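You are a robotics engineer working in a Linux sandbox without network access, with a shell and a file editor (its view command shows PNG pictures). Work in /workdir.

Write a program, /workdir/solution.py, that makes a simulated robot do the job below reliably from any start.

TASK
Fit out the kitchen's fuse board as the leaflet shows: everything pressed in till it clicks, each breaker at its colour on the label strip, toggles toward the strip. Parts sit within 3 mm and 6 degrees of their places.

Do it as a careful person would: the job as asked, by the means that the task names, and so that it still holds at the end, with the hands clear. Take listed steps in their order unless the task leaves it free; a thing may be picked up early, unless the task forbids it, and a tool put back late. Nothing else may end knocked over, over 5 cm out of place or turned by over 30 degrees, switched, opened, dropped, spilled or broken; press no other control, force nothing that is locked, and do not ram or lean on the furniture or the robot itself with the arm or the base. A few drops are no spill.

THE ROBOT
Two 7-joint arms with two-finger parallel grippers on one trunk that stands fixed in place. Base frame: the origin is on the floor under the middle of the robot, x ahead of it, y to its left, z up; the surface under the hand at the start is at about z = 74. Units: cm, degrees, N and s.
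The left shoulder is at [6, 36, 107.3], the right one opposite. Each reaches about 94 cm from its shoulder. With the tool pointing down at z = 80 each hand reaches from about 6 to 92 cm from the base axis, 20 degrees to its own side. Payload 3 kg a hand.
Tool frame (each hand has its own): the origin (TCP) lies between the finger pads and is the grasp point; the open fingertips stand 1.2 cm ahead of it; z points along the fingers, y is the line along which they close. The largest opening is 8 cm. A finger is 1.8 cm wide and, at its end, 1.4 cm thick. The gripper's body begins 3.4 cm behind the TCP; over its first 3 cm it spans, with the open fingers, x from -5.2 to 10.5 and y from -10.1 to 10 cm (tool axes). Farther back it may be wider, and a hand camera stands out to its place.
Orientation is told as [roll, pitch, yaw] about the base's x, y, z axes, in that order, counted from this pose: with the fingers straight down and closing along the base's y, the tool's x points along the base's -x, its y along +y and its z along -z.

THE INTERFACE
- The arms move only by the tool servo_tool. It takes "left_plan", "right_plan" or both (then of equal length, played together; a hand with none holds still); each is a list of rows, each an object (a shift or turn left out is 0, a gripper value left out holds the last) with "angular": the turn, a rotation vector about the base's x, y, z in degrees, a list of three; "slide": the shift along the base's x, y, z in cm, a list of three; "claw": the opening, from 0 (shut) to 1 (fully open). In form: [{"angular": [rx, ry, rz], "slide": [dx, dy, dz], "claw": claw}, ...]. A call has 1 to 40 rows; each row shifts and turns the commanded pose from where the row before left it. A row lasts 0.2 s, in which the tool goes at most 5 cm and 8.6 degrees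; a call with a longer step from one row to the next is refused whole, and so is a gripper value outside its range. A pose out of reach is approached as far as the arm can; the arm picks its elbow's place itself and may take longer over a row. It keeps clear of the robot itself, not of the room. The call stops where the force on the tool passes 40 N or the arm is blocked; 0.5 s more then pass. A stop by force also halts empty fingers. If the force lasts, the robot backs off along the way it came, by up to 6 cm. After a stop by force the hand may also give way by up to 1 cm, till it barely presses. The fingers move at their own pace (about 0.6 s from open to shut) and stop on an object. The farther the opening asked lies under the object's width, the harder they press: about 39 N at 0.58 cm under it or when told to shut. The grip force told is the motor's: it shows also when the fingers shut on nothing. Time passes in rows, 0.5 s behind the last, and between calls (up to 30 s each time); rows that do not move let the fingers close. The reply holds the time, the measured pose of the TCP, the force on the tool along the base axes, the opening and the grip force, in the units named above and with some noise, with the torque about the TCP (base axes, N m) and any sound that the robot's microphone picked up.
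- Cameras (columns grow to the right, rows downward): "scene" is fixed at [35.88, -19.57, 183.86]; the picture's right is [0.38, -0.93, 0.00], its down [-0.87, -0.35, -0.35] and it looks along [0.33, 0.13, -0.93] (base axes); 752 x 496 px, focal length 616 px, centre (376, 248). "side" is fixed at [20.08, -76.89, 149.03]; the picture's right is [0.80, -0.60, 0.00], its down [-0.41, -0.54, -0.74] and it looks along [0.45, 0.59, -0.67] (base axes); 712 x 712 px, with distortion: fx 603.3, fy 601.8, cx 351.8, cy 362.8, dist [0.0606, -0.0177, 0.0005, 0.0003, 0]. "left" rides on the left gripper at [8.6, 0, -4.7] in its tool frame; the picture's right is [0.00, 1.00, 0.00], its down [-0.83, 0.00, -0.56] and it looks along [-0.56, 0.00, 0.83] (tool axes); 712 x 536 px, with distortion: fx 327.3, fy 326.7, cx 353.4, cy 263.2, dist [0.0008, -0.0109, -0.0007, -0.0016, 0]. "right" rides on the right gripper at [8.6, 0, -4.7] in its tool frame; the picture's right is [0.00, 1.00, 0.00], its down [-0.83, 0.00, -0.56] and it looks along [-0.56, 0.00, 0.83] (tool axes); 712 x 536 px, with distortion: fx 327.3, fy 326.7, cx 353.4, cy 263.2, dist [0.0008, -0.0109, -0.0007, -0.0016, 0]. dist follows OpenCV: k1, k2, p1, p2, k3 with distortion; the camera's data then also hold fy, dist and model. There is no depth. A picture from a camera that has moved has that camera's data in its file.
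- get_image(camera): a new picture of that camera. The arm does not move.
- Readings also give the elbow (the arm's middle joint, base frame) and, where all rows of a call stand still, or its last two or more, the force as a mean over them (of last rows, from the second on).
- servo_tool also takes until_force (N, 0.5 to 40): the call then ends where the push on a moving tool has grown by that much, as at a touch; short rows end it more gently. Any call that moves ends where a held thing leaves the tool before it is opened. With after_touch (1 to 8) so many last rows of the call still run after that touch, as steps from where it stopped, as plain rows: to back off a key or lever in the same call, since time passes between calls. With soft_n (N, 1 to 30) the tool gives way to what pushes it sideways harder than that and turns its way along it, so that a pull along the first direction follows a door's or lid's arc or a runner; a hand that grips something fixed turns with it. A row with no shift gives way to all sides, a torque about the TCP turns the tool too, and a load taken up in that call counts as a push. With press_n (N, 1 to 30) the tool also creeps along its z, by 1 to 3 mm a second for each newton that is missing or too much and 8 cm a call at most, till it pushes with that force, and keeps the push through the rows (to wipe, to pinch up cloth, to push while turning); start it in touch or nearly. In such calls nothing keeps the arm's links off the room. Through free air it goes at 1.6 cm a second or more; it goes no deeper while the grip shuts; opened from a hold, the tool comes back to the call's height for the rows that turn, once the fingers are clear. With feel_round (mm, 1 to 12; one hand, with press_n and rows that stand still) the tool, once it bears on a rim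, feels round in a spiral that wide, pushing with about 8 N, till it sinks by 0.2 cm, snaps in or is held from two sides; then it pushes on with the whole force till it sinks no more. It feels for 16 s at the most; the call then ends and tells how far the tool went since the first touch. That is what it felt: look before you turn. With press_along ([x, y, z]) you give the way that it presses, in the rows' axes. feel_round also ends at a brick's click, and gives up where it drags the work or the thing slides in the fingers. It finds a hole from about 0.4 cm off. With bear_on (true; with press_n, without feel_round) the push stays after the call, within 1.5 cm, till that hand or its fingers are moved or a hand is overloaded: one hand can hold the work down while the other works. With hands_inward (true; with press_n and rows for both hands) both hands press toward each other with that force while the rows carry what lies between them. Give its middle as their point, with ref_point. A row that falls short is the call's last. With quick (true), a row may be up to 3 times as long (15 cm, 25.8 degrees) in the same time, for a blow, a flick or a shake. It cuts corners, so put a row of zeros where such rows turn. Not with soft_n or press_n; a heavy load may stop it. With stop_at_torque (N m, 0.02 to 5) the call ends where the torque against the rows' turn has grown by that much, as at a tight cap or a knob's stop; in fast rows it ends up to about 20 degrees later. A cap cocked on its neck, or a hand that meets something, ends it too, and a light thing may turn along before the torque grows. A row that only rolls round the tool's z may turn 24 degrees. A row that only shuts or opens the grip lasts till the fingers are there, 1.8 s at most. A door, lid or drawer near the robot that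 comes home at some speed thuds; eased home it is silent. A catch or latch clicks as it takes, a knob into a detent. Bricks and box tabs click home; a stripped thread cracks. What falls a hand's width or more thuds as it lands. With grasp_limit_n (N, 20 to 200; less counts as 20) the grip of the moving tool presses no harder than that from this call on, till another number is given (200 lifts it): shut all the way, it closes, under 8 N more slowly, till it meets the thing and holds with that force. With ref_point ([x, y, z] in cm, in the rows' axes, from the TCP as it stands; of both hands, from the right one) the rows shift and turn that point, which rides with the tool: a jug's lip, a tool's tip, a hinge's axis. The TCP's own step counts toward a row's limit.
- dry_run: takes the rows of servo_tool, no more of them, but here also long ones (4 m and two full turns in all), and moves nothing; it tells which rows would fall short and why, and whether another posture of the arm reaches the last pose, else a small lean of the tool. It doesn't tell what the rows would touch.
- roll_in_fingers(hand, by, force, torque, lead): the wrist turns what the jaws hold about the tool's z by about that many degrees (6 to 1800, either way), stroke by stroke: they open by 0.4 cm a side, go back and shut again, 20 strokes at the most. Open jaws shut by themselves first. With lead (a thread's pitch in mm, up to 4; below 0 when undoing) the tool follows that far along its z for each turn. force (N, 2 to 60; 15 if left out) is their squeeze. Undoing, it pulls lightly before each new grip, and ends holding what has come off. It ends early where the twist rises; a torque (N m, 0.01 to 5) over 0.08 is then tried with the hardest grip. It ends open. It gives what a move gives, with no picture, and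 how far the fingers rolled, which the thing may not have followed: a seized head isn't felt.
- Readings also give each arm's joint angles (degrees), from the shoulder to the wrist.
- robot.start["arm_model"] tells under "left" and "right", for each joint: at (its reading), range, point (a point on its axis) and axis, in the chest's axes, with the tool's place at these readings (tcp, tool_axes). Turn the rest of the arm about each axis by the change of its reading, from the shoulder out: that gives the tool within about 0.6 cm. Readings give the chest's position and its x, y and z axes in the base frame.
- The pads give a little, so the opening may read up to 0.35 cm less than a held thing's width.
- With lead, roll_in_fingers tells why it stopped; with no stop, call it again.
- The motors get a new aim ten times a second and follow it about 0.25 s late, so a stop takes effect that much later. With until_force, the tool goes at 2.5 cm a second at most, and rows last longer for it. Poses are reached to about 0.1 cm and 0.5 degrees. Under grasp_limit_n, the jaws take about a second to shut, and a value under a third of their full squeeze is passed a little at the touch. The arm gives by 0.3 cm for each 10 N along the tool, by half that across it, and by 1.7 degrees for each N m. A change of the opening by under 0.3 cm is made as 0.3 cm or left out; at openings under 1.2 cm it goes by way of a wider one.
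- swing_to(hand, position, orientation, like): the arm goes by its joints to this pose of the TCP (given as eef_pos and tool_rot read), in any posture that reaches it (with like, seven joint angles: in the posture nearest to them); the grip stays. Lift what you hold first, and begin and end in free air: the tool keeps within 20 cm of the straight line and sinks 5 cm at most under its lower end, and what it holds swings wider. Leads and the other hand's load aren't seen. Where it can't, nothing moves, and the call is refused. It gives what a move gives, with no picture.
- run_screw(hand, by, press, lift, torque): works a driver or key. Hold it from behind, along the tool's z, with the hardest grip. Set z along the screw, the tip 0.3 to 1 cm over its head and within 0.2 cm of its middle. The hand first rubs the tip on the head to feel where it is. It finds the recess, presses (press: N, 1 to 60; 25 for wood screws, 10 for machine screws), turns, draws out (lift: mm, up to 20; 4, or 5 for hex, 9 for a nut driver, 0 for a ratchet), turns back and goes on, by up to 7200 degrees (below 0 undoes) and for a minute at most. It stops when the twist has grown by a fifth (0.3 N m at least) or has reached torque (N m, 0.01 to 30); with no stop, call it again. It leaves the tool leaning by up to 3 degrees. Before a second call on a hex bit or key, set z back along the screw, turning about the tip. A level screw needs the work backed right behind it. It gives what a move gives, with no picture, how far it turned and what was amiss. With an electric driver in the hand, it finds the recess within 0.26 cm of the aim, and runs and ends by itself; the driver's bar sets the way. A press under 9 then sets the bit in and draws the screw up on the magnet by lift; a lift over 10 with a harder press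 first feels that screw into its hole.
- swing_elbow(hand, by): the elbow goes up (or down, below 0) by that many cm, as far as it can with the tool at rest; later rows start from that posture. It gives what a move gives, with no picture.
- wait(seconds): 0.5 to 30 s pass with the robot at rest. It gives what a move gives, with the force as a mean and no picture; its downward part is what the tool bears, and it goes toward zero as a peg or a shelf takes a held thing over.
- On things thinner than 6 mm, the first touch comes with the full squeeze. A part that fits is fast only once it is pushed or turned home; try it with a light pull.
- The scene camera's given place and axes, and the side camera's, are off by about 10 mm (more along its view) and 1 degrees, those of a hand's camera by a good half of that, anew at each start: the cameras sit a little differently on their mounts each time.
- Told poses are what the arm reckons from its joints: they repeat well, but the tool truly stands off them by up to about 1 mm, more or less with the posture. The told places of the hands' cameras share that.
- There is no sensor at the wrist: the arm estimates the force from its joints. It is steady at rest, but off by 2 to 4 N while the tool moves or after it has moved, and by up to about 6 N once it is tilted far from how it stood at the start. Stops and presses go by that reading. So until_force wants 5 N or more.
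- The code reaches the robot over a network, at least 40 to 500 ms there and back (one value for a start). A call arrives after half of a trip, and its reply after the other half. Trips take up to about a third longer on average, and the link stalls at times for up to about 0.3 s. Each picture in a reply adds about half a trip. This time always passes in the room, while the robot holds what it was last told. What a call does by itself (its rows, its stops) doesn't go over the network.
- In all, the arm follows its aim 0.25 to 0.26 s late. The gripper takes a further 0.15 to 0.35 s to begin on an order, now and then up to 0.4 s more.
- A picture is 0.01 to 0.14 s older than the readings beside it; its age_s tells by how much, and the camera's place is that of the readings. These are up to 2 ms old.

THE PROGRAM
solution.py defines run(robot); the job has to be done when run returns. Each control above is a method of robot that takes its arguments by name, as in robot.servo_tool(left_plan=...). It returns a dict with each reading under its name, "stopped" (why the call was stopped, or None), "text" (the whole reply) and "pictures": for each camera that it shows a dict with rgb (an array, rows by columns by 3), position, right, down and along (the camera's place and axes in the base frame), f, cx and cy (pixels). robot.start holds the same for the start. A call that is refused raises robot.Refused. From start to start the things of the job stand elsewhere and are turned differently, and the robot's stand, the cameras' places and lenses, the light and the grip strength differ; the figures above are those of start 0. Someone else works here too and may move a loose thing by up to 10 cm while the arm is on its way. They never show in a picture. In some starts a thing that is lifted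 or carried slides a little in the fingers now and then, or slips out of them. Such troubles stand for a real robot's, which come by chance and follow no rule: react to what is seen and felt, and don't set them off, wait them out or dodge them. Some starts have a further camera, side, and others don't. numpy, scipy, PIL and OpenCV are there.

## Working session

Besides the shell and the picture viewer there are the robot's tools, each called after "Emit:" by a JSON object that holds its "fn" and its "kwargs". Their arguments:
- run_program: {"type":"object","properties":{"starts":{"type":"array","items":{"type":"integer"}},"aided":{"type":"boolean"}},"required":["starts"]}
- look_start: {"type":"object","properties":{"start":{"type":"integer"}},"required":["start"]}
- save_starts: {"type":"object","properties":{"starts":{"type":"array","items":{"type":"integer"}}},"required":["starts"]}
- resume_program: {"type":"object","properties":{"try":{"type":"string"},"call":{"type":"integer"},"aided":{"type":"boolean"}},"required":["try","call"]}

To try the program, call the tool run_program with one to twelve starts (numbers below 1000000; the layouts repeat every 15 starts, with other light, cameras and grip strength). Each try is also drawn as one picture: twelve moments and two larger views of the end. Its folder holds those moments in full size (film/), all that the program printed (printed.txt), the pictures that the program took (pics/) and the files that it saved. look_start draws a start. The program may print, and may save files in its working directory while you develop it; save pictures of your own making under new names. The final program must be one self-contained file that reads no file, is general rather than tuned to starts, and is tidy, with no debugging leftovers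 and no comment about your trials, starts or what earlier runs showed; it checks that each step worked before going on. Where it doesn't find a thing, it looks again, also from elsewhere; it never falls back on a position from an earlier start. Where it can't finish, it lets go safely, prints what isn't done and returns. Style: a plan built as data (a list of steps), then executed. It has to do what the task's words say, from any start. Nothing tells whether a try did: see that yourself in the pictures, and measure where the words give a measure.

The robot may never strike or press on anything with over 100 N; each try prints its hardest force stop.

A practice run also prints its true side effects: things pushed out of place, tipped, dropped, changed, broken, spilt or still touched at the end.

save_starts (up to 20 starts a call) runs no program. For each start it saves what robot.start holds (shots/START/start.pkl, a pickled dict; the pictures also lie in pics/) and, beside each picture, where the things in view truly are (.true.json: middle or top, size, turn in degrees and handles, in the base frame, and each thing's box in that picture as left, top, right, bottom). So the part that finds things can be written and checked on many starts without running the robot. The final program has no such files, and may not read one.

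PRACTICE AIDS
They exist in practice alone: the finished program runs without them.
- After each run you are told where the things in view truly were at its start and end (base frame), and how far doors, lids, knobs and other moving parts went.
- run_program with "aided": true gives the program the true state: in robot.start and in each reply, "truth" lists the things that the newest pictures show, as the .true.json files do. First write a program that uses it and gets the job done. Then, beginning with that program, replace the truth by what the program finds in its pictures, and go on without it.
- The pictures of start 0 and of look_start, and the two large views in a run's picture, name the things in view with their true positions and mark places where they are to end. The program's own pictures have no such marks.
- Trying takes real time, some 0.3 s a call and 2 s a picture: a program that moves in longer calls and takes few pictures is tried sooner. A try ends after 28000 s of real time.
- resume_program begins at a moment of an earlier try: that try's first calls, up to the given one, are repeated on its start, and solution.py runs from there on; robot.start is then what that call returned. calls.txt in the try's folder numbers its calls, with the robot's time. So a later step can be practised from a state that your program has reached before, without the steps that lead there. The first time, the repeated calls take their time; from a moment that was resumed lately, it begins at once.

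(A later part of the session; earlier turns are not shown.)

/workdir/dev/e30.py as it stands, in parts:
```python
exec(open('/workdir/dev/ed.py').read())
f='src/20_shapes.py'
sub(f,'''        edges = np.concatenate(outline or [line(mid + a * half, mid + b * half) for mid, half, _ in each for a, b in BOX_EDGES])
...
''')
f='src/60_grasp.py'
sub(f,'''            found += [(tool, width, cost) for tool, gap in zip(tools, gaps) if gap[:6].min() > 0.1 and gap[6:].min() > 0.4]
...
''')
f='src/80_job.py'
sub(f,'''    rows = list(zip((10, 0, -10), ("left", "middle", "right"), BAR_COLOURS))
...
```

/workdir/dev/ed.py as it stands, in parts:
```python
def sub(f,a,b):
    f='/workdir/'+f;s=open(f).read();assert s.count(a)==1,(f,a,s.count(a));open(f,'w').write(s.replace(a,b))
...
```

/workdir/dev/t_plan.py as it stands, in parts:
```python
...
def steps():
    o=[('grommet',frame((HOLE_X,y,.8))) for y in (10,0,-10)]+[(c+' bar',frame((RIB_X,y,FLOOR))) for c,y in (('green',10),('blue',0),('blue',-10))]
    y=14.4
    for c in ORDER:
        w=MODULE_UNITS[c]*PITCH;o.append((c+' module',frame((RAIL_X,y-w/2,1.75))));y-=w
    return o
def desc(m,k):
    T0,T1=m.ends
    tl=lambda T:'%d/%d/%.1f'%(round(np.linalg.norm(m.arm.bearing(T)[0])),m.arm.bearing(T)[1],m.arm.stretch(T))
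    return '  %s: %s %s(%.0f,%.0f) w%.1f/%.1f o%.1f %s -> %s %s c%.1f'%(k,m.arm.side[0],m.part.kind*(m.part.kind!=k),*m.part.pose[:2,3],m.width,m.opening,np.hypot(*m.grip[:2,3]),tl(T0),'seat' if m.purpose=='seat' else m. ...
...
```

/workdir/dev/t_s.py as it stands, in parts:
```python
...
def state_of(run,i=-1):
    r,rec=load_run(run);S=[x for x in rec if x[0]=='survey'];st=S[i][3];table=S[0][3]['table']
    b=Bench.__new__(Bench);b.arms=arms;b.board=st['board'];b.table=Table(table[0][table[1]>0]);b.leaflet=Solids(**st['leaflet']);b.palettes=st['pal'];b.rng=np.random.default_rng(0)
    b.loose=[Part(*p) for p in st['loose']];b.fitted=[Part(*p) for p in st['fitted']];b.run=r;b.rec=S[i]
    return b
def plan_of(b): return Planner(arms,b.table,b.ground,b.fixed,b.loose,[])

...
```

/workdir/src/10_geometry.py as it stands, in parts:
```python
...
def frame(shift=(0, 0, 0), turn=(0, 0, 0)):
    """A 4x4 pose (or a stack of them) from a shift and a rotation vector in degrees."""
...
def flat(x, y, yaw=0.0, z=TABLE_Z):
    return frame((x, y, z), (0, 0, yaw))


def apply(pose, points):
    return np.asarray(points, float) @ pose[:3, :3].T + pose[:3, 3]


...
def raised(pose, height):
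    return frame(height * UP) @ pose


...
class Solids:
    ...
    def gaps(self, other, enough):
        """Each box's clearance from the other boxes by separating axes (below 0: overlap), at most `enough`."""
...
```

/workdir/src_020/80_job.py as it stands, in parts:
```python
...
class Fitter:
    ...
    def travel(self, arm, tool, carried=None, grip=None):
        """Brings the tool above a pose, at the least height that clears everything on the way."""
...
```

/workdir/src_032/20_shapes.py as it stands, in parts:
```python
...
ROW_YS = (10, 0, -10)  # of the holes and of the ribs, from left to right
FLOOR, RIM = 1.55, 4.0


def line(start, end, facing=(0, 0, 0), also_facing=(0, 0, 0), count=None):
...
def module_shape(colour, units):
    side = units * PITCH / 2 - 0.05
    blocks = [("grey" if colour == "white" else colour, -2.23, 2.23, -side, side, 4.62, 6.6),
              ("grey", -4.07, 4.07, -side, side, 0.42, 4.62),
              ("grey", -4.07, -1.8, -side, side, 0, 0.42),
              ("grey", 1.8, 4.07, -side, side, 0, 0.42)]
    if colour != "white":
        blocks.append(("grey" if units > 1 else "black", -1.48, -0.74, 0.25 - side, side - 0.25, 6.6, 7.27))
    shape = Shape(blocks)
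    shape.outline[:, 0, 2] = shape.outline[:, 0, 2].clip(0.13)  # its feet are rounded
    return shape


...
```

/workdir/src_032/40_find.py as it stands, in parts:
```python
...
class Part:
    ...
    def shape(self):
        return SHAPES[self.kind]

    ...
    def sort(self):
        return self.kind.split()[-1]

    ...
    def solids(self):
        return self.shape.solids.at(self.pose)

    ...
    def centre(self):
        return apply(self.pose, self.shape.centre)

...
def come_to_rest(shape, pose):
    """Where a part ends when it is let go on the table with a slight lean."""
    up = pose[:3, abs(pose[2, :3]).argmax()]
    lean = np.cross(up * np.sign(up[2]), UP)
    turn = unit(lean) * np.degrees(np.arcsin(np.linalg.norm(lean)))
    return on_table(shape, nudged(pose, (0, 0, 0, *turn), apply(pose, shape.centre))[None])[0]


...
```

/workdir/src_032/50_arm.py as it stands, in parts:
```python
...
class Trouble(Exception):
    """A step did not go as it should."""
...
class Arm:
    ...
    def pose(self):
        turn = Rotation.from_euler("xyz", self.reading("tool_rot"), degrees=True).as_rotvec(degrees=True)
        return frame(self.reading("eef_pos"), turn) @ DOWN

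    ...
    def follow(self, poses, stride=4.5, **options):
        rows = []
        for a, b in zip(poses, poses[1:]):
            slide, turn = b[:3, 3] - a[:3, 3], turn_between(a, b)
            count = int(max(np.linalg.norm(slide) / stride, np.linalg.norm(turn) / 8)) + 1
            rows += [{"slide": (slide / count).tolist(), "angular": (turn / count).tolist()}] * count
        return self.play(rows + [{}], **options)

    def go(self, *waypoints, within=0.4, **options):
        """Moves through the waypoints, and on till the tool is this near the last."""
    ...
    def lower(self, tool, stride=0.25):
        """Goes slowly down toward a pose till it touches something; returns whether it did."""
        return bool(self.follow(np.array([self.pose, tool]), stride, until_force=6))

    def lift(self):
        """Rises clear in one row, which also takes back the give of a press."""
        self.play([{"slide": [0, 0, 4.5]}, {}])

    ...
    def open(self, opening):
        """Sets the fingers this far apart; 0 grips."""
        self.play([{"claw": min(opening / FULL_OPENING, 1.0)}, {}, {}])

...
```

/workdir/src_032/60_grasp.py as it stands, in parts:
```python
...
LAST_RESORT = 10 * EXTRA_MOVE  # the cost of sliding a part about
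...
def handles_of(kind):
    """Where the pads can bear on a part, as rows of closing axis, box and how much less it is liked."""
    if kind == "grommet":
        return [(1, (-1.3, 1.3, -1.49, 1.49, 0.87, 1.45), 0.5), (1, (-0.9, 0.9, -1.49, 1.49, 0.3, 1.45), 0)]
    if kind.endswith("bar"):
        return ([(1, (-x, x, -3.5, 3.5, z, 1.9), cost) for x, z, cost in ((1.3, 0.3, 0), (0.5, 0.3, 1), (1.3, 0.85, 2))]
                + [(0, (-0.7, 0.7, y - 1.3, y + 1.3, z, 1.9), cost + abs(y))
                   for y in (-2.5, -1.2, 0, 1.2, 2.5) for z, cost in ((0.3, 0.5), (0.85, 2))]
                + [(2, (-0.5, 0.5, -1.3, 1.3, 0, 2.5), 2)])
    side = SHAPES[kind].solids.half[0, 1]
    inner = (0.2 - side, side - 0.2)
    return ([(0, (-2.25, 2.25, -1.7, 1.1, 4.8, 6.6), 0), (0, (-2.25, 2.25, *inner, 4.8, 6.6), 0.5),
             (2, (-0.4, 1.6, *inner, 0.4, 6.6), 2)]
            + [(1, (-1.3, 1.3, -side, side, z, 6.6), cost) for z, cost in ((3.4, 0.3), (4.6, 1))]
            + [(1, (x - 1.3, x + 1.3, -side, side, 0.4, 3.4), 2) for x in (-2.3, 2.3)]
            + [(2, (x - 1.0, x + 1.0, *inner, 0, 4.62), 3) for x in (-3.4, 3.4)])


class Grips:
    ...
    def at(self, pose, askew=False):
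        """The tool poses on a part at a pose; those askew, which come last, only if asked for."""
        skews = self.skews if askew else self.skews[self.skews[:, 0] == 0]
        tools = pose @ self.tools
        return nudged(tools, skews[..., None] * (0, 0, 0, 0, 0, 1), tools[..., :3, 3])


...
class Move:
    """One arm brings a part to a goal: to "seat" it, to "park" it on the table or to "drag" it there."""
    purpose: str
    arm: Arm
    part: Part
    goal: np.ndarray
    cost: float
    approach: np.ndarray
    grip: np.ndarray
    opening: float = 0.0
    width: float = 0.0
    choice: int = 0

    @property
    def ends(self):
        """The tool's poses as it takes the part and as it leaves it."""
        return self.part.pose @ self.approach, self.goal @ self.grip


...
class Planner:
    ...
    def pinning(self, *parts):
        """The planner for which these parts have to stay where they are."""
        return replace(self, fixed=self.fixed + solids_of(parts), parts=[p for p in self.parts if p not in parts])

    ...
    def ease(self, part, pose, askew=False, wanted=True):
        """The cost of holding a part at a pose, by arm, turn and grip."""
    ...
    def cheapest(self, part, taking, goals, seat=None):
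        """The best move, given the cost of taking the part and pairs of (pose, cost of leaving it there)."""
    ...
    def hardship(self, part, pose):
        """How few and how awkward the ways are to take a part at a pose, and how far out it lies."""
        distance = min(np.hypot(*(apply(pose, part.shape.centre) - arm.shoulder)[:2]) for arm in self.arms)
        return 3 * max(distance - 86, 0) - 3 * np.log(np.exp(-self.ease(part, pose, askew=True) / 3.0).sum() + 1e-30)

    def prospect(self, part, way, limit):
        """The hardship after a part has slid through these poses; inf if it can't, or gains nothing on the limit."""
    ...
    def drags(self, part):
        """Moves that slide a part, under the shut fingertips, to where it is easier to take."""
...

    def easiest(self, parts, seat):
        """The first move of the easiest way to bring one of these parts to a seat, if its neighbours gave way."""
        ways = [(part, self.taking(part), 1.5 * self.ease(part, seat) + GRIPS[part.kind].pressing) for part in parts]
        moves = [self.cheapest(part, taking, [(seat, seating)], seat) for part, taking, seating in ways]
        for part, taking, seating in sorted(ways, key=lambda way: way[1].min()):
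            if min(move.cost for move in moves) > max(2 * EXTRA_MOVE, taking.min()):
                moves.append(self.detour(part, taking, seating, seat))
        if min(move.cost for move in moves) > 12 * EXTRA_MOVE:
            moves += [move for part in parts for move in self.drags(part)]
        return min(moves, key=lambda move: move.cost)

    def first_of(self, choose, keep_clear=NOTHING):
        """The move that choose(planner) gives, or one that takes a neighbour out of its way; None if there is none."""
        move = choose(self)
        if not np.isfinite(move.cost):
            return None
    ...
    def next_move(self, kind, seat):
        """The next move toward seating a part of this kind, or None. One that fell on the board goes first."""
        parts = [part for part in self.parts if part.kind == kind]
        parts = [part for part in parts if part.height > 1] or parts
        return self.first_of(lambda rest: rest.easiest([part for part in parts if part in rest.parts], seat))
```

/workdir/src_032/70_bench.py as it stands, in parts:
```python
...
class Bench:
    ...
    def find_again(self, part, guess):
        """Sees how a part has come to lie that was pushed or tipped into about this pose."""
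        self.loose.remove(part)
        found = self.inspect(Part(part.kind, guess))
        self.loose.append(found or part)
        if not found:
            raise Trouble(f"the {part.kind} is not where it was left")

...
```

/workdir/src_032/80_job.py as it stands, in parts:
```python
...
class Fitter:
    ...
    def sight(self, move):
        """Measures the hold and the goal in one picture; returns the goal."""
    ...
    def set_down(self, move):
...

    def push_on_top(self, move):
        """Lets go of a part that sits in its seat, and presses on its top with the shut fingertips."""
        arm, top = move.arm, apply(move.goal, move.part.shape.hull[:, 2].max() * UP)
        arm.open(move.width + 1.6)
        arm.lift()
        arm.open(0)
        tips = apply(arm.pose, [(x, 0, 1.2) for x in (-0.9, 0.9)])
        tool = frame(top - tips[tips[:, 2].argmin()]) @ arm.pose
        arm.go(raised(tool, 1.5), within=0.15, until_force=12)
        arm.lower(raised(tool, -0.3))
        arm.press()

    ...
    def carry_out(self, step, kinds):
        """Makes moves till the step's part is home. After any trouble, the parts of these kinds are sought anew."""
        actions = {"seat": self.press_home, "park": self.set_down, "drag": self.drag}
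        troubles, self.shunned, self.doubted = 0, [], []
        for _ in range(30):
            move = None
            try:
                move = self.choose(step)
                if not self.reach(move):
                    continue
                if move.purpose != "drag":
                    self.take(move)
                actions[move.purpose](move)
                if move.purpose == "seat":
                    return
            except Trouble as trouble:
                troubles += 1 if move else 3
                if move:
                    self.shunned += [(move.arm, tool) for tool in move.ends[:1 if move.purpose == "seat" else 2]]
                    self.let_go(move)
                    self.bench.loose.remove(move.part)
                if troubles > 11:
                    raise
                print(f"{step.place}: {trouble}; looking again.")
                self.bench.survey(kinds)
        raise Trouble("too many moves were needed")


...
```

View /workdir/runs/032_start1200/film.png

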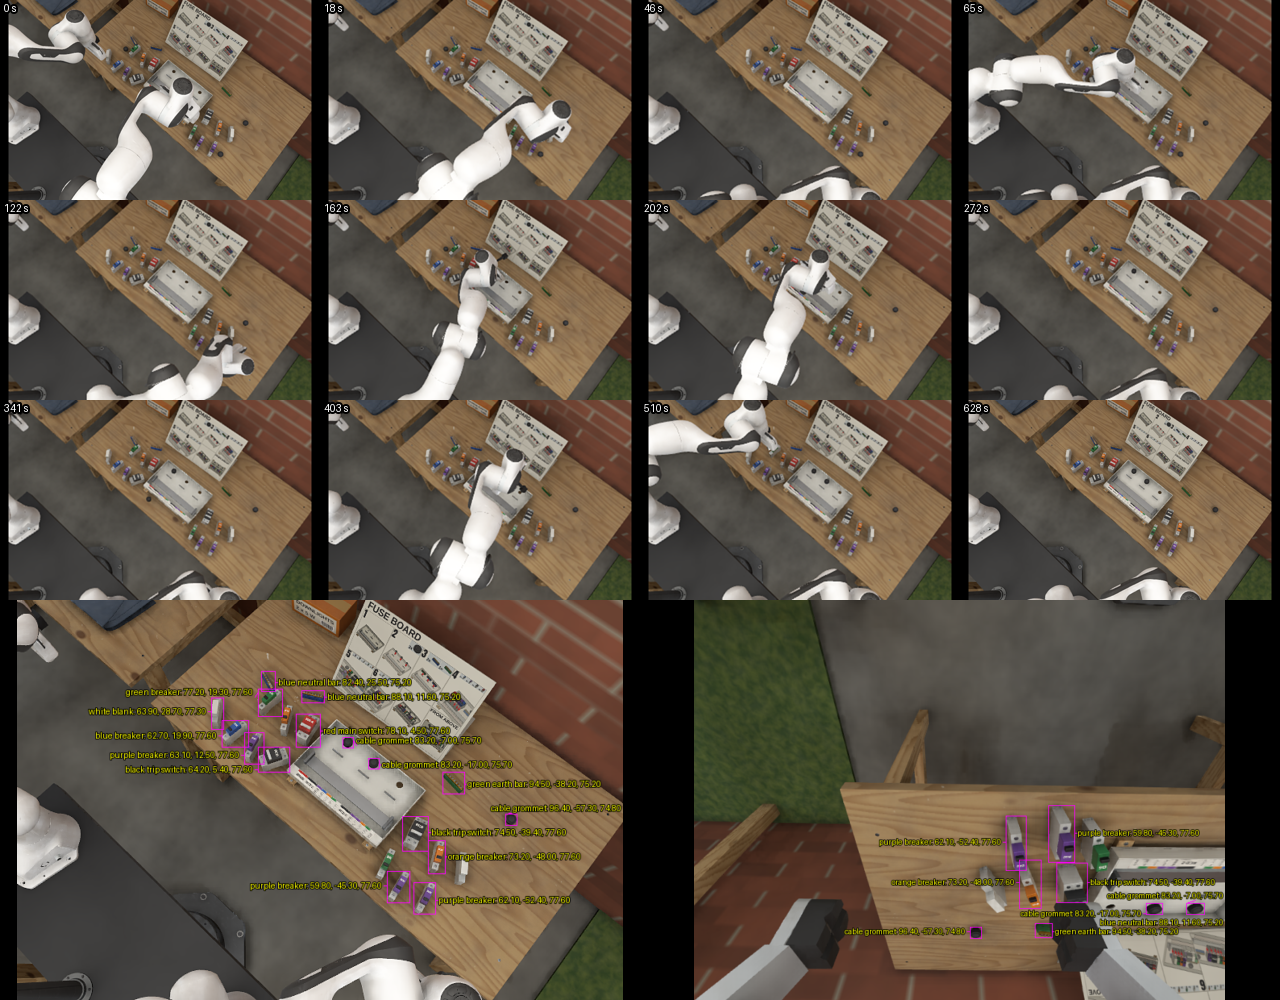

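```bash
cd /workdir && cat dev/t_mv.py | head -20; awk '{print $1,$2,$4}' runs/032_start1200/calls.txt | sed -n '60,175p' | awk 'NR>1 && $2-p>12{print "gap before",$0,$2-p}{p=$2}'; sed -n '/^def desc/,/^def /p;/^def steps/,/^$/p' dev/t_plan.py | cut -c1-260
```

```text
import glob,re,sys,numpy as np
for f in sorted(glob.glob('/workdir/runs/0[12]*/log.txt')):
    if '025_' in f: continue
    L=open(f).read().split('\n')
    for i,l in enumerate(L):
        if 'did not close' in l:
            mv=next(x for x in L[i::-1] if x.startswith('MOVE'));m=re.search(r': (\w+) ([\w ]+?) \[\s*([-\d.]+)\s+([-\d.]+)',mv);k=m.group(2);at=np.array([float(m.group(3)),float(m.group(4))])
            nx=next((x for x in L[i:] if x.startswith('parts')),'');pv=next(x for x in L[i::-1] if x.startswith('parts'))
            tag=(k.split()[0][:3]+k[-3]) if k!='grommet' else 'grom'
            get=lambda s:[(np.array([float(a),float(b)]),c) for a,b,c in re.findall(tag+r'\(([-\d.]+),([-\d.]+),([^)]*)\)',s)]
            new=[(p,c) for p,c in get(nx) if all(np.linalg.norm(p-q)>.6 for q,_ in get(pv))]
            R=lambda p:min(np.hypot(p[0]-6,p[1]-s) for s in (36,-36))
            print(f[14:-8],k,at,'R%.1f'%R(at),[c[:4] for p,c in get(pv) if np.linalg.norm(p-at)<1],'->',[(p,'R%.1f'%R(p),c) for p,c in new])
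gap before 111 271.6 servo_tool 22.6
def steps():
    o=[('grommet',frame((HOLE_X,y,.8))) for y in (10,0,-10)]+[(c+' bar',frame((RIB_X,y,FLOOR))) for c,y in (('green',10),('blue',0),('blue',-10))]
    y=14.4
    for c in ORDER:
        w=MODULE_UNITS[c]*PITCH;o.append((c+' module',frame((RAIL_X,y-w/2,1.75))));y-=w
    return o
def desc(m,k):
def desc(m,k):
    T0,T1=m.ends
    T0,T1=m.ends
    tl=lambda T:'%d/%d/%.1f'%(round(np.linalg.norm(m.arm.bearing(T)[0])),m.arm.bearing(T)[1],m.arm.stretch(T))
    tl=lambda T:'%d/%d/%.1f'%(round(np.linalg.norm(m.arm.bearing(T)[0])),m.arm.bearing(T)[1],m.arm.stretch(T))
    return '  %s: %s %s(%.0f,%.0f) w%.1f/%.1f o%.1f %s -> %s %s c%.1f'%(k,m.arm.side[0],m.part.kind*(m.part.kind!=k),*m.part.pose[:2,3],m.width,m.opening,np.hypot(*m.grip[:2,3]),tl(T0),'seat' if m.purpose=='seat' else m.purpose+'%s up%.0f'%(m.goal[:2,3].round(
    return '  %s: %s %s(%.0f,%.0f) w%.1f/%.1f o%.1f %s -> %s %s c%.1f'%(k,m.arm.side[0],m.part.kind*(m.part.kind!=k),*m.part.pose[:2,3],m.width,m.opening,np.hypot(*m.grip[:2,3]),tl(T0),'seat' if m.purpose=='seat' else m.purpose+'%s up%.0f'%(m.goal[:2,3].round(
def planner(s,parts,fitted):
def planner(s,parts,fitted):
    P,leaf,table=F[s];bs=BOARD.solids.at(C[s][0])
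    return Planner(arms,Table(table[0][table[1]>0]),TABLE+bs[:1],bs[1:]+Solids(**leaf).grown(np.array((.25,1.05,.25)))+solids_of(fitted),parts,[])
def solve_step(s,parts,fitted,k,seat,out,lim):
    for it in range(10):
        m=planner(s,parts,fitted).next_move(k,seat)
        if m is None: out.append('  NONE '+k);parts.remove(next(p for p in parts if p.kind==k));return 99
        if m.cost>lim or m.part.kind!=k or m.opening>m.width+1.7: out.append(desc(m,k))
        m.part.pose=m.goal if m.purpose!='park' else come_to_rest(m.part.shape,m.goal)
        if m.purpose=='seat': parts.remove(m.part);fitted.append(m.part);return it+1
    return 98
if __name__=='__main__' and 'NOMAIN' not in globals():
  for s in map(int,sys.argv[1:]):
    t=time.time();parts=[Part(k,p@HALF_TURN if abs(yaw_of(p))>90 else p) for k,p in F[s][0]];fitted=[];out=[]
    n=sum(solve_step(s,parts,fitted,k,C[s][0]@seat,out,21) for k,seat in steps())
    print(s,'moves',n,'t %.1f'%(time.time()-t));print('\n'.join(out),flush=True)
```

```bash
cd /workdir && export OMP_NUM_THREADS=1 && python3 dev/t_mv.py | cut -c1-170 | tail -20; python3 - <<'E'
exec(open('dev/ed.py').read())
g='src/60_grasp.py'
sub('src/20_shapes.py','FLOOR, RIM = 1.55, 4.0\n','FLOOR, RIM = 1.55, 4.0\nNOTCH_X, NOTCH_Z = 1.8, 0.42  # the corner of the notch that a module has underneath for the rail\n')
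sub('src/20_shapes.py','''              ("grey", -4.07, 4.07, -side, side, 0.42, 4.62),
              ("grey", -4.07, -1.8, -side, side, 0, 0.42),
              ("grey", 1.8, 4.07, -side, side, 0, 0.42)]''','''              ("grey", -4.07, 4.07, -side, side, NOTCH_Z, 4.62),
              ("grey", -4.07, -NOTCH_X, -side, side, 0, NOTCH_Z),
              ("grey", NOTCH_X, 4.07, -side, side, 0, NOTCH_Z)]''')
sub(g,'''            + [(2, (x - 1.0, x + 1.0, *inner, 0, 4.62), 3) for x in (-3.4, 3.4)])''','''            + [(1, (x - 1.0, x + 1.0, -side, side, 2.6, 4.62), 10) for x in (-3.0, 3.0)]
            + [(2, (x - 1.0, x + 1.0, *inner, 0, 4.62), 3) for x in (-3.4, 3.4)])''')
sub(g,'''    """One arm brings a part to a goal: to "seat" it, to "park" it on the table or to "drag" it there."""
''','''    """One arm brings a part to a goal: to "seat" it, to "park" it on the table or to "drag" it there.

    Or it uses the part to "hook" another, the catch, which it then draws from the goal along the pull."""
''')
sub(g,'''    choice: int = 0
''','''    choice: int = 0
    catch: Part = None
    pull: np.ndarray = None
''')
sub(g,'''    def easiest(self, parts, seat):''','''    def hooks(self, catch, module):
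        """Moves that lay a module's notch over a part which is beyond the fingers, and draw that in."""
        others = self.pinning(*(part for part in self.parts if part not in (catch, module)))
        taking, now = self.pinning(catch).taking(module), self.hardship(catch, catch.pose)
        for yaw, end, length in itertools.product(range(0, 360, 15), (-1, 1), (4.5, 7.5)):
            turned = flat(*catch.centre[:2], yaw, 0)
            along, across, heights = apply(np.linalg.inv(turned) @ catch.pose, catch.shape.hull).T
            under = abs(across) < module.shape.solids.half[0, 1] + 0.3
            top = heights[under].max()
            crest = end * along[under & (heights > top - NOTCH_Z - 0.2)]
            start = turned @ frame((end * (crest.max() + 0.3 - NOTCH_X), 0, top - NOTCH_Z))
            way = frame(np.linspace(0, length, 10)[:, None] * -end * turned[:3, 0])
            free = module.shape.solids.at(way @ start).gaps(others.fixed, 0.5).min() >= 0.5
            if free and np.ptp(crest) < 2 * NOTCH_X - 0.5:
                costs = others.ease(module, start) + others.ease(module, way[-1] @ start) / 2
                costs += self.prospect(catch, way @ catch.pose, now) + LAST_RESORT
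                move = self.cheapest(module, taking, [(start, costs)])
                yield replace(move, purpose="hook", catch=catch, pull=way[-1])

    def easiest(self, parts, seat):''')
sub(g,'''            moves += [move for part in parts for move in self.drags(part)]
''','''            moves += [move for part in parts for move in self.drags(part)]
        if min(move.cost for move in moves) == np.inf:
            modules = [part for part in self.parts if part.sort == "module" and part.standing and part not in parts]
            for part in parts:
                modules.sort(key=lambda module: np.linalg.norm(module.centre - part.centre))
                moves += [move for module in modules[:3] for move in self.hooks(part, module)]
''')
j='src/80_job.py'
sub(j,'''    def push_on_top(self, move):''','''    def hook(self, move):
        """Draws the catch in with the held module, and puts that back where it stood."""
        arm, origin = move.arm, move.part.pose
        self.bench.travel(arm, move.goal @ move.grip, move.part, move.grip)
        tool = self.sight(move) @ move.grip
        arm.go(raised(tool, arm.pose[2, 3] - tool[2, 3]), within=0.15)
        arm.lower(raised(tool, -0.15))
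        if arm.pose[2, 3] - tool[2, 3] > 0.35:
            raise Trouble(f"the {move.part.kind} did not go over the {move.catch.kind}")
        arm.follow(np.array([arm.pose, move.pull @ arm.pose]), stride=0.4, until_force=15)
        arm.lift()
        move.catch.pose = move.pull @ move.catch.pose
        self.set_down(replace(move, goal=origin))
        self.bench.find_again(move.catch, move.catch.pose)

    def push_on_top(self, move):''')
sub(j,'"drag": self.drag}','"drag": self.drag, "hook": self.hook}')
E
cat > dev/t_hook.py <<'E'
exec(open('/workdir/dev/t_s.py').read())
def play(b,k,seat):
    for it in range(6):
        t=time.time();m=plan_of(b).next_move(k,b.board@seat)
        if m is None: print('  NONE t%.0f'%(time.time()-t));return
        print(desc(m,k),'' if m.pull is None else 'pull%s grip%s'%(m.pull[:2,3].round(1),m.grip[:3,3].round(1)),'t%.0f'%(time.time()-t),flush=True)
        if m.purpose=='hook': m.catch.pose=m.pull@m.catch.pose
        elif m.part.kind==k and m.purpose!='drag': return
        else: m.part.pose=m.goal if m.purpose!='park' else come_to_rest(m.part.shape,m.goal)
if __name__=='__main__':
  for x,y in ((96.4,-57.3),(97.5,-57.3),(98.5,-57.3)):
    b=state_of('029_start105',0);b.loose=[p for p in b.loose if p.kind!='grommet']+[Part('grommet',flat(x,y))];print(x,y,np.hypot(x-6,y+36));play(b,'grommet',steps()[2][1])
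  b=state_of('026_start89',3);play(b,'green bar',steps()[3][1])
E
timeout 570 python3 dev/t_hook.py
```

```text
016_start44 green bar [ 93.66 -37.15] R87.7 ['-16 '] -> [(array([ 98. , -37.4]), 'R92.0', '-43 q0.38')]
016_start50 grommet [ 93.   -47.98] R87.8 ['-50 '] -> [(array([ 83.2, -49.7]), 'R78.4', '7 q0.41 z75.1 up[-0.48  0.29  0.83]')]
016_start53 blue bar [83.3  23.53] R78.3 ['-25 '] -> [(array([81.3, 33.3]), 'R75.3', '-26 q0.24')]
016_start55 grommet [ 68.   -64.97] R68.4 ['37 q'] -> [(array([ 90. , -73.7]), 'R92.1', '-119 q0.27 z85.3 up[ 0.77 -0.64  0.02]')]
020_start44 grommet [ 77.4  -60.21] R75.4 ['45 q'] -> [(array([ 70.7, -61.4]), 'R69.5', '-35 q0.70')]
020_start59 grommet [ 77.35 -60.16] R75.3 ['-37 '] -> [(array([ 69.5, -63.7]), 'R69.3', '-40 q0.64')]
020_start65 blue bar [90.99 11.31] R88.5 ['20 q'] -> [(array([94.8, 16.5]), 'R90.9', '22 q0.45')]
024_start64 grommet [ 72.82 -61.92] R71.7 ['-72 '] -> [(array([ 67.1, -56.8]), 'R64.5', '67 q0.93')]
024_start65 grommet [ 93.05 -47.84] R87.9 ['-64 '] -> [(array([ 90., -39.]), 'R84.1', '-56 q0.93')]
024_start73 blue bar [90.5  30.01] R84.7 ['-5 q'] -> []
024_start75 green bar [ 94.57 -38.05] R88.6 ['-8 q'] -> [(array([ 90. , -29.2]), 'R84.3', '-6 q0.46')]
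026_start86 grommet [ 58.99 -11.99] R58.2 [] -> [(array([57.2, -4.4]), 'R60.2', '-15 q1.71')]
026_start87 blue bar [90.12 17.06] R86.2 ['-10 '] -> [(array([88.6, 23.4]), 'R83.6', '-8 q0.97')]
026_start89 grommet [77.52 29.38] R71.8 ['-50 '] -> [(array([84.7, 25.9]), 'R79.3', '-90 q1.64')]
026_start89 green bar [ 93.64 -36.76] R87.6 ['-16 '] -> [(array([ 97.2, -34.3]), 'R91.2', '-35 q0.87')]
027_start89 grommet [77.55 29.39] R71.9 ['7 q1'] -> [(array([72.7, 33.5]), 'R66.7', '-9 q1.64')]
028_start98 grommet [72.72 29.43] R67.0 ['83 q'] -> [(array([80.7, 27.9]), 'R75.1', '8 q1.64')]
96.4 -57.3 92.87545423845852
  grommet: r orange module(73,-48) w4.5/6.1 o0.3 0/115/59.9 -> park[ 67. -72.] up0 0/0/62.1 c0.5  t10
  grommet: r orange module(67,-72) w1.7/3.3 o3.5 40/90/57.1 -> hook[ 96. -57.] up0 40/165/71.6 c73.8 pull[-7.2  1.9] grip[-3.5  0.   4.1] t8
  grommet: r (89,-55) w3.0/4.6 o0.0 25/-29/70.7 -> seat 25/0/62.9 c6.2  t0
97.5 -57.3 93.94647412223622
  NONE t6
98.5 -57.3 94.92070374791793
  NONE t5
  NONE t1
```

```bash
cd /workdir; ls; ls src dev runs | head -100; wc -l src/*.py; cat build.sh; cat dev/mkresume.py
```

```text
build.sh
dev
pics
runs
shots
solution.py
src
src_020
src_025
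src_026
src_026a
src_026b
src_027
src_029
src_032
src_rake
start0
v
dev:
base.py
cal.pk
closeups.py
col.pk
crop.py
dims.pk
e30.py
e31.py
e32.py
ed.py
edgefit.py
final_032.py
fitboard.py
found.pk
geo.py
h3.pk
head.py
lib.py
mkresume.py
show.py
stress.py
t1.py
t_a.py
t_b.py
t_cal.py
t_cal2.py
t_cal3.py
t_cal4.py
t_cal5.py
t_cap.py
t_col.py
t_col2.py
t_dims.py
t_drop.py
t_edge.py
t_es.py
t_ev.py
t_fall.py
t_find.py
t_first.py
t_first2.py
t_fit.py
t_h.py
t_h2.py
t_h3.py
t_hb.py
t_hold.py
t_hold2.py
t_hook.py
t_hr.py
t_hue.py
t_hv.py
t_ins.py
t_lost.py
t_lw.py
t_mv.py
t_nc.py
t_p1.py
t_pad.py
t_place.py
t_plan.py
t_q.py
t_rake.py
t_rake2.py
t_riv.py
t_rk2.py
t_rk3.py
t_s.py
t_sl2.py
t_slips.py
t_sym.py
t_tab.py
t_tog.py
t_tray.py
t_why.py
t_x.py
t_y.py
x_drag.py

runs:
002_start1
003_start1
004_start1
005_start1
006_start1
007_start1
008_start15
008_start17
008_start18
008_start20
008_start22
008_start26
009_start17
009_start18
010_start30
010_start43
011_start31
011_start32
011_start33
   139 src/10_geometry.py
   166 src/20_shapes.py
   169 src/30_view.py
   374 src/40_find.py
   199 src/50_arm.py
   329 src/60_grasp.py
   255 src/70_bench.py
   224 src/80_job.py
    86 src/90_debug.py
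  1941 total
#!/bin/bash
cd /workdir
python3 - "$1" <<'P'
import sys,glob,ast
fs=sorted(glob.glob('src/[0-8]*.py' if sys.argv[1]=='final' else 'src/[0-9]*.py'))
s='\n\n\n'.join(open(f).read().strip('\n') for f in fs)+'\n'
ast.parse(s);open('solution.py','w').write(s);print(s.count('\n'),'lines',sys.argv[1] or 'dev')
P
"""usage: mkresume.py <run> <survey index> : dev build that goes on from a survey with the recorded state"""
import sys,pickle,base64,subprocess,re,glob
run,idx=sys.argv[1],int(sys.argv[2]);r=glob.glob('/workdir/runs/%s'%run)[0]
S=[x for x in pickle.load(open(r+'/rec.pk','rb')) if x[0]=='survey']
st=dict(S[idx][3]);t=S[0][3]['table'];st['table']=t[0][t[1]>0];st['kinds']=S[idx][2];st['all']=S[0][2]
st['loose']=S[idx-1][3]['loose'] if len(sys.argv)>3 else st['loose']
st['mounts']=re.search(r"\{.*\}",next(l for l in open(r+'/log.txt') if l.startswith('board')))[0]
st['arm_model']=pickle.load(open('/workdir/shots/0/start.pkl','rb'))['arm_model']
subprocess.run('./build.sh',cwd='/workdir')
open('/workdir/solution.py','a').write('''
import base64
ST=pickle.loads(base64.b64decode(%r))
def _run(robot):
    robot.start={'arm_model':ST['arm_model'],**robot.start}
    b=Bench(robot);b.board=ST['board'];b.table=Table(ST['table']);b.leaflet=Solids(**ST['leaflet']);b.palettes=ST['pal'];b.mounts=eval(ST['mounts'],{'array':np.array})
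    b.fitted=[Part(*p) for p in ST['fitted']];b.loose=[p for p in (Part(*p) for p in ST['loose']) if p.standing]
    plan=make_plan([(k.split()[0],y) for k,y in zip(ST['all'][6:],(12.6,9,6.3,4.5,2.7,.9,-.9,-3.6,-6.3,-8.1,-9.9,-11.7,-13.5))])[len(b.fitted):]
    b.survey([s.kind for s in plan]);Fitter(b).carry_out(plan[0],[s.kind for s in plan]);print('step done');b.make_room_for(None)
'''%base64.b64encode(pickle.dumps(st)))
```

```bash
cd /workdir; diff -ru src_032 src | head -400
```

```text
diff -ru src_032/20_shapes.py src/20_shapes.py
--- src_032/20_shapes.py	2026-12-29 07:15:52.847774464 +0000
+++ src/20_shapes.py	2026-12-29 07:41:34.204923905 +0000
@@ -7,6 +7,7 @@
 RAIL_X, RIB_X, HOLE_X, STRIP_X = -3.5, 3.6, 8.2, -8.65
 ROW_YS = (10, 0, -10)  # of the holes and of the ribs, from left to right
 FLOOR, RIM = 1.55, 4.0
+NOTCH_X, NOTCH_Z = 1.8, 0.42  # the corner of the notch that a module has underneath for the rail
 
 
 def line(start, end, facing=(0, 0, 0), also_facing=(0, 0, 0), count=None):
@@ -84,9 +85,9 @@
 def module_shape(colour, units):
     side = units * PITCH / 2 - 0.05
     blocks = [("grey" if colour == "white" else colour, -2.23, 2.23, -side, side, 4.62, 6.6),
-              ("grey", -4.07, 4.07, -side, side, 0.42, 4.62),
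-              ("grey", -4.07, -1.8, -side, side, 0, 0.42),
-              ("grey", 1.8, 4.07, -side, side, 0, 0.42)]
+              ("grey", -4.07, 4.07, -side, side, NOTCH_Z, 4.62),
+              ("grey", -4.07, -NOTCH_X, -side, side, 0, NOTCH_Z),
+              ("grey", NOTCH_X, 4.07, -side, side, 0, NOTCH_Z)]
     if colour != "white":
         blocks.append(("grey" if units > 1 else "black", -1.48, -0.74, 0.25 - side, side - 0.25, 6.6, 7.27))
     shape = Shape(blocks)
diff -ru src_032/60_grasp.py src/60_grasp.py
--- src_032/60_grasp.py	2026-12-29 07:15:52.847932523 +0000
+++ src/60_grasp.py	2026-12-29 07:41:34.206095317 +0000
@@ -39,6 +39,7 @@
              (2, (-0.4, 1.6, *inner, 0.4, 6.6), 2)]
             + [(1, (-1.3, 1.3, -side, side, z, 6.6), cost) for z, cost in ((3.4, 0.3), (4.6, 1))]
             + [(1, (x - 1.3, x + 1.3, -side, side, 0.4, 3.4), 2) for x in (-2.3, 2.3)]
+            + [(1, (x - 1.0, x + 1.0, -side, side, 2.6, 4.62), 10) for x in (-3.0, 3.0)]
             + [(2, (x - 1.0, x + 1.0, *inner, 0, 4.62), 3) for x in (-3.4, 3.4)])
 
 
@@ -81,7 +82,9 @@
 
 @dataclass
 class Move:
-    """One arm brings a part to a goal: to "seat" it, to "park" it on the table or to "drag" it there."""
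+    """One arm brings a part to a goal: to "seat" it, to "park" it on the table or to "drag" it there.
+
+    Or it uses the part to "hook" another, the catch, which it then draws from the goal along the pull."""
     purpose: str
     arm: Arm
     part: Part
@@ -92,6 +95,8 @@
     opening: float = 0.0
     width: float = 0.0
     choice: int = 0
+    catch: Part = None
+    pull: np.ndarray = None
 
     @property
     def ends(self):
@@ -268,6 +273,25 @@
                 grip, cost = np.linalg.inv(part.pose) @ tools[touch], costs.min() + LAST_RESORT
                 yield Move("drag", self.arms[arm], part, way[-1] @ part.pose, cost, grip, grip)
 
+    def hooks(self, catch, module):
+        """Moves that lay a module's notch over a part which is beyond the fingers, and draw that in."""
+        others = self.pinning(*(part for part in self.parts if part not in (catch, module)))
+        taking, now = self.pinning(catch).taking(module), self.hardship(catch, catch.pose)
+        for yaw, end, length in itertools.product(range(0, 360, 15), (-1, 1), (4.5, 7.5)):
+            turned = flat(*catch.centre[:2], yaw, 0)
+            along, across, heights = apply(np.linalg.inv(turned) @ catch.pose, catch.shape.hull).T
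+            under = abs(across) < module.shape.solids.half[0, 1] + 0.3
+            top = heights[under].max()
+            crest = end * along[under & (heights > top - NOTCH_Z - 0.2)]
+            start = turned @ frame((end * (crest.max() + 0.3 - NOTCH_X), 0, top - NOTCH_Z))
+            way = frame(np.linspace(0, length, 10)[:, None] * -end * turned[:3, 0])
+            free = module.shape.solids.at(way @ start).gaps(others.fixed, 0.5).min() >= 0.5
+            if free and np.ptp(crest) < 2 * NOTCH_X - 0.5:
+                costs = others.ease(module, start) + others.ease(module, way[-1] @ start) / 2
+                costs += self.prospect(catch, way @ catch.pose, now) + LAST_RESORT
+                move = self.cheapest(module, taking, [(start, costs)])
+                yield replace(move, purpose="hook", catch=catch, pull=way[-1])
+
     def easiest(self, parts, seat):
         """The first move of the easiest way to bring one of these parts to a seat, if its neighbours gave way."""
         ways = [(part, self.taking(part), 1.5 * self.ease(part, seat) + GRIPS[part.kind].pressing) for part in parts]
@@ -277,6 +301,11 @@
                 moves.append(self.detour(part, taking, seating, seat))
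         if min(move.cost for move in moves) > 12 * EXTRA_MOVE:
             moves += [move for part in parts for move in self.drags(part)]
+        if min(move.cost for move in moves) == np.inf:
+            modules = [part for part in self.parts if part.sort == "module" and part.standing and part not in parts]
+            for part in parts:
+                modules.sort(key=lambda module: np.linalg.norm(module.centre - part.centre))
+                moves += [move for module in modules[:3] for move in self.hooks(part, module)]
         return min(moves, key=lambda move: move.cost)
 
     def first_of(self, choose, keep_clear=NOTHING):
diff -ru src_032/80_job.py src/80_job.py
--- src_032/80_job.py	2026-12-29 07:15:52.847886201 +0000
+++ src/80_job.py	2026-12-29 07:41:34.206564417 +0000
@@ -107,6 +107,21 @@
         if not move.part.level:
             self.bench.find_again(move.part, come_to_rest(move.part.shape, move.goal))
 
+    def hook(self, move):
+        """Draws the catch in with the held module, and puts that back where it stood."""
+        arm, origin = move.arm, move.part.pose
+        self.bench.travel(arm, move.goal @ move.grip, move.part, move.grip)
+        tool = self.sight(move) @ move.grip
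+        arm.go(raised(tool, arm.pose[2, 3] - tool[2, 3]), within=0.15)
+        arm.lower(raised(tool, -0.15))
+        if arm.pose[2, 3] - tool[2, 3] > 0.35:
+            raise Trouble(f"the {move.part.kind} did not go over the {move.catch.kind}")
+        arm.follow(np.array([arm.pose, move.pull @ arm.pose]), stride=0.4, until_force=15)
+        arm.lift()
+        move.catch.pose = move.pull @ move.catch.pose
+        self.set_down(replace(move, goal=origin))
+        self.bench.find_again(move.catch, move.catch.pose)
+
     def push_on_top(self, move):
         """Lets go of a part that sits in its seat, and presses on its top with the shut fingertips."""
         arm, top = move.arm, apply(move.goal, move.part.shape.hull[:, 2].max() * UP)
@@ -164,7 +179,7 @@
 
     def carry_out(self, step, kinds):
         """Makes moves till the step's part is home. After any trouble, the parts of these kinds are sought anew."""
-        actions = {"seat": self.press_home, "park": self.set_down, "drag": self.drag}
+        actions = {"seat": self.press_home, "park": self.set_down, "drag": self.drag, "hook": self.hook}
         troubles, self.shunned, self.doubted = 0, [], []
         for _ in range(30):
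             move = None
```

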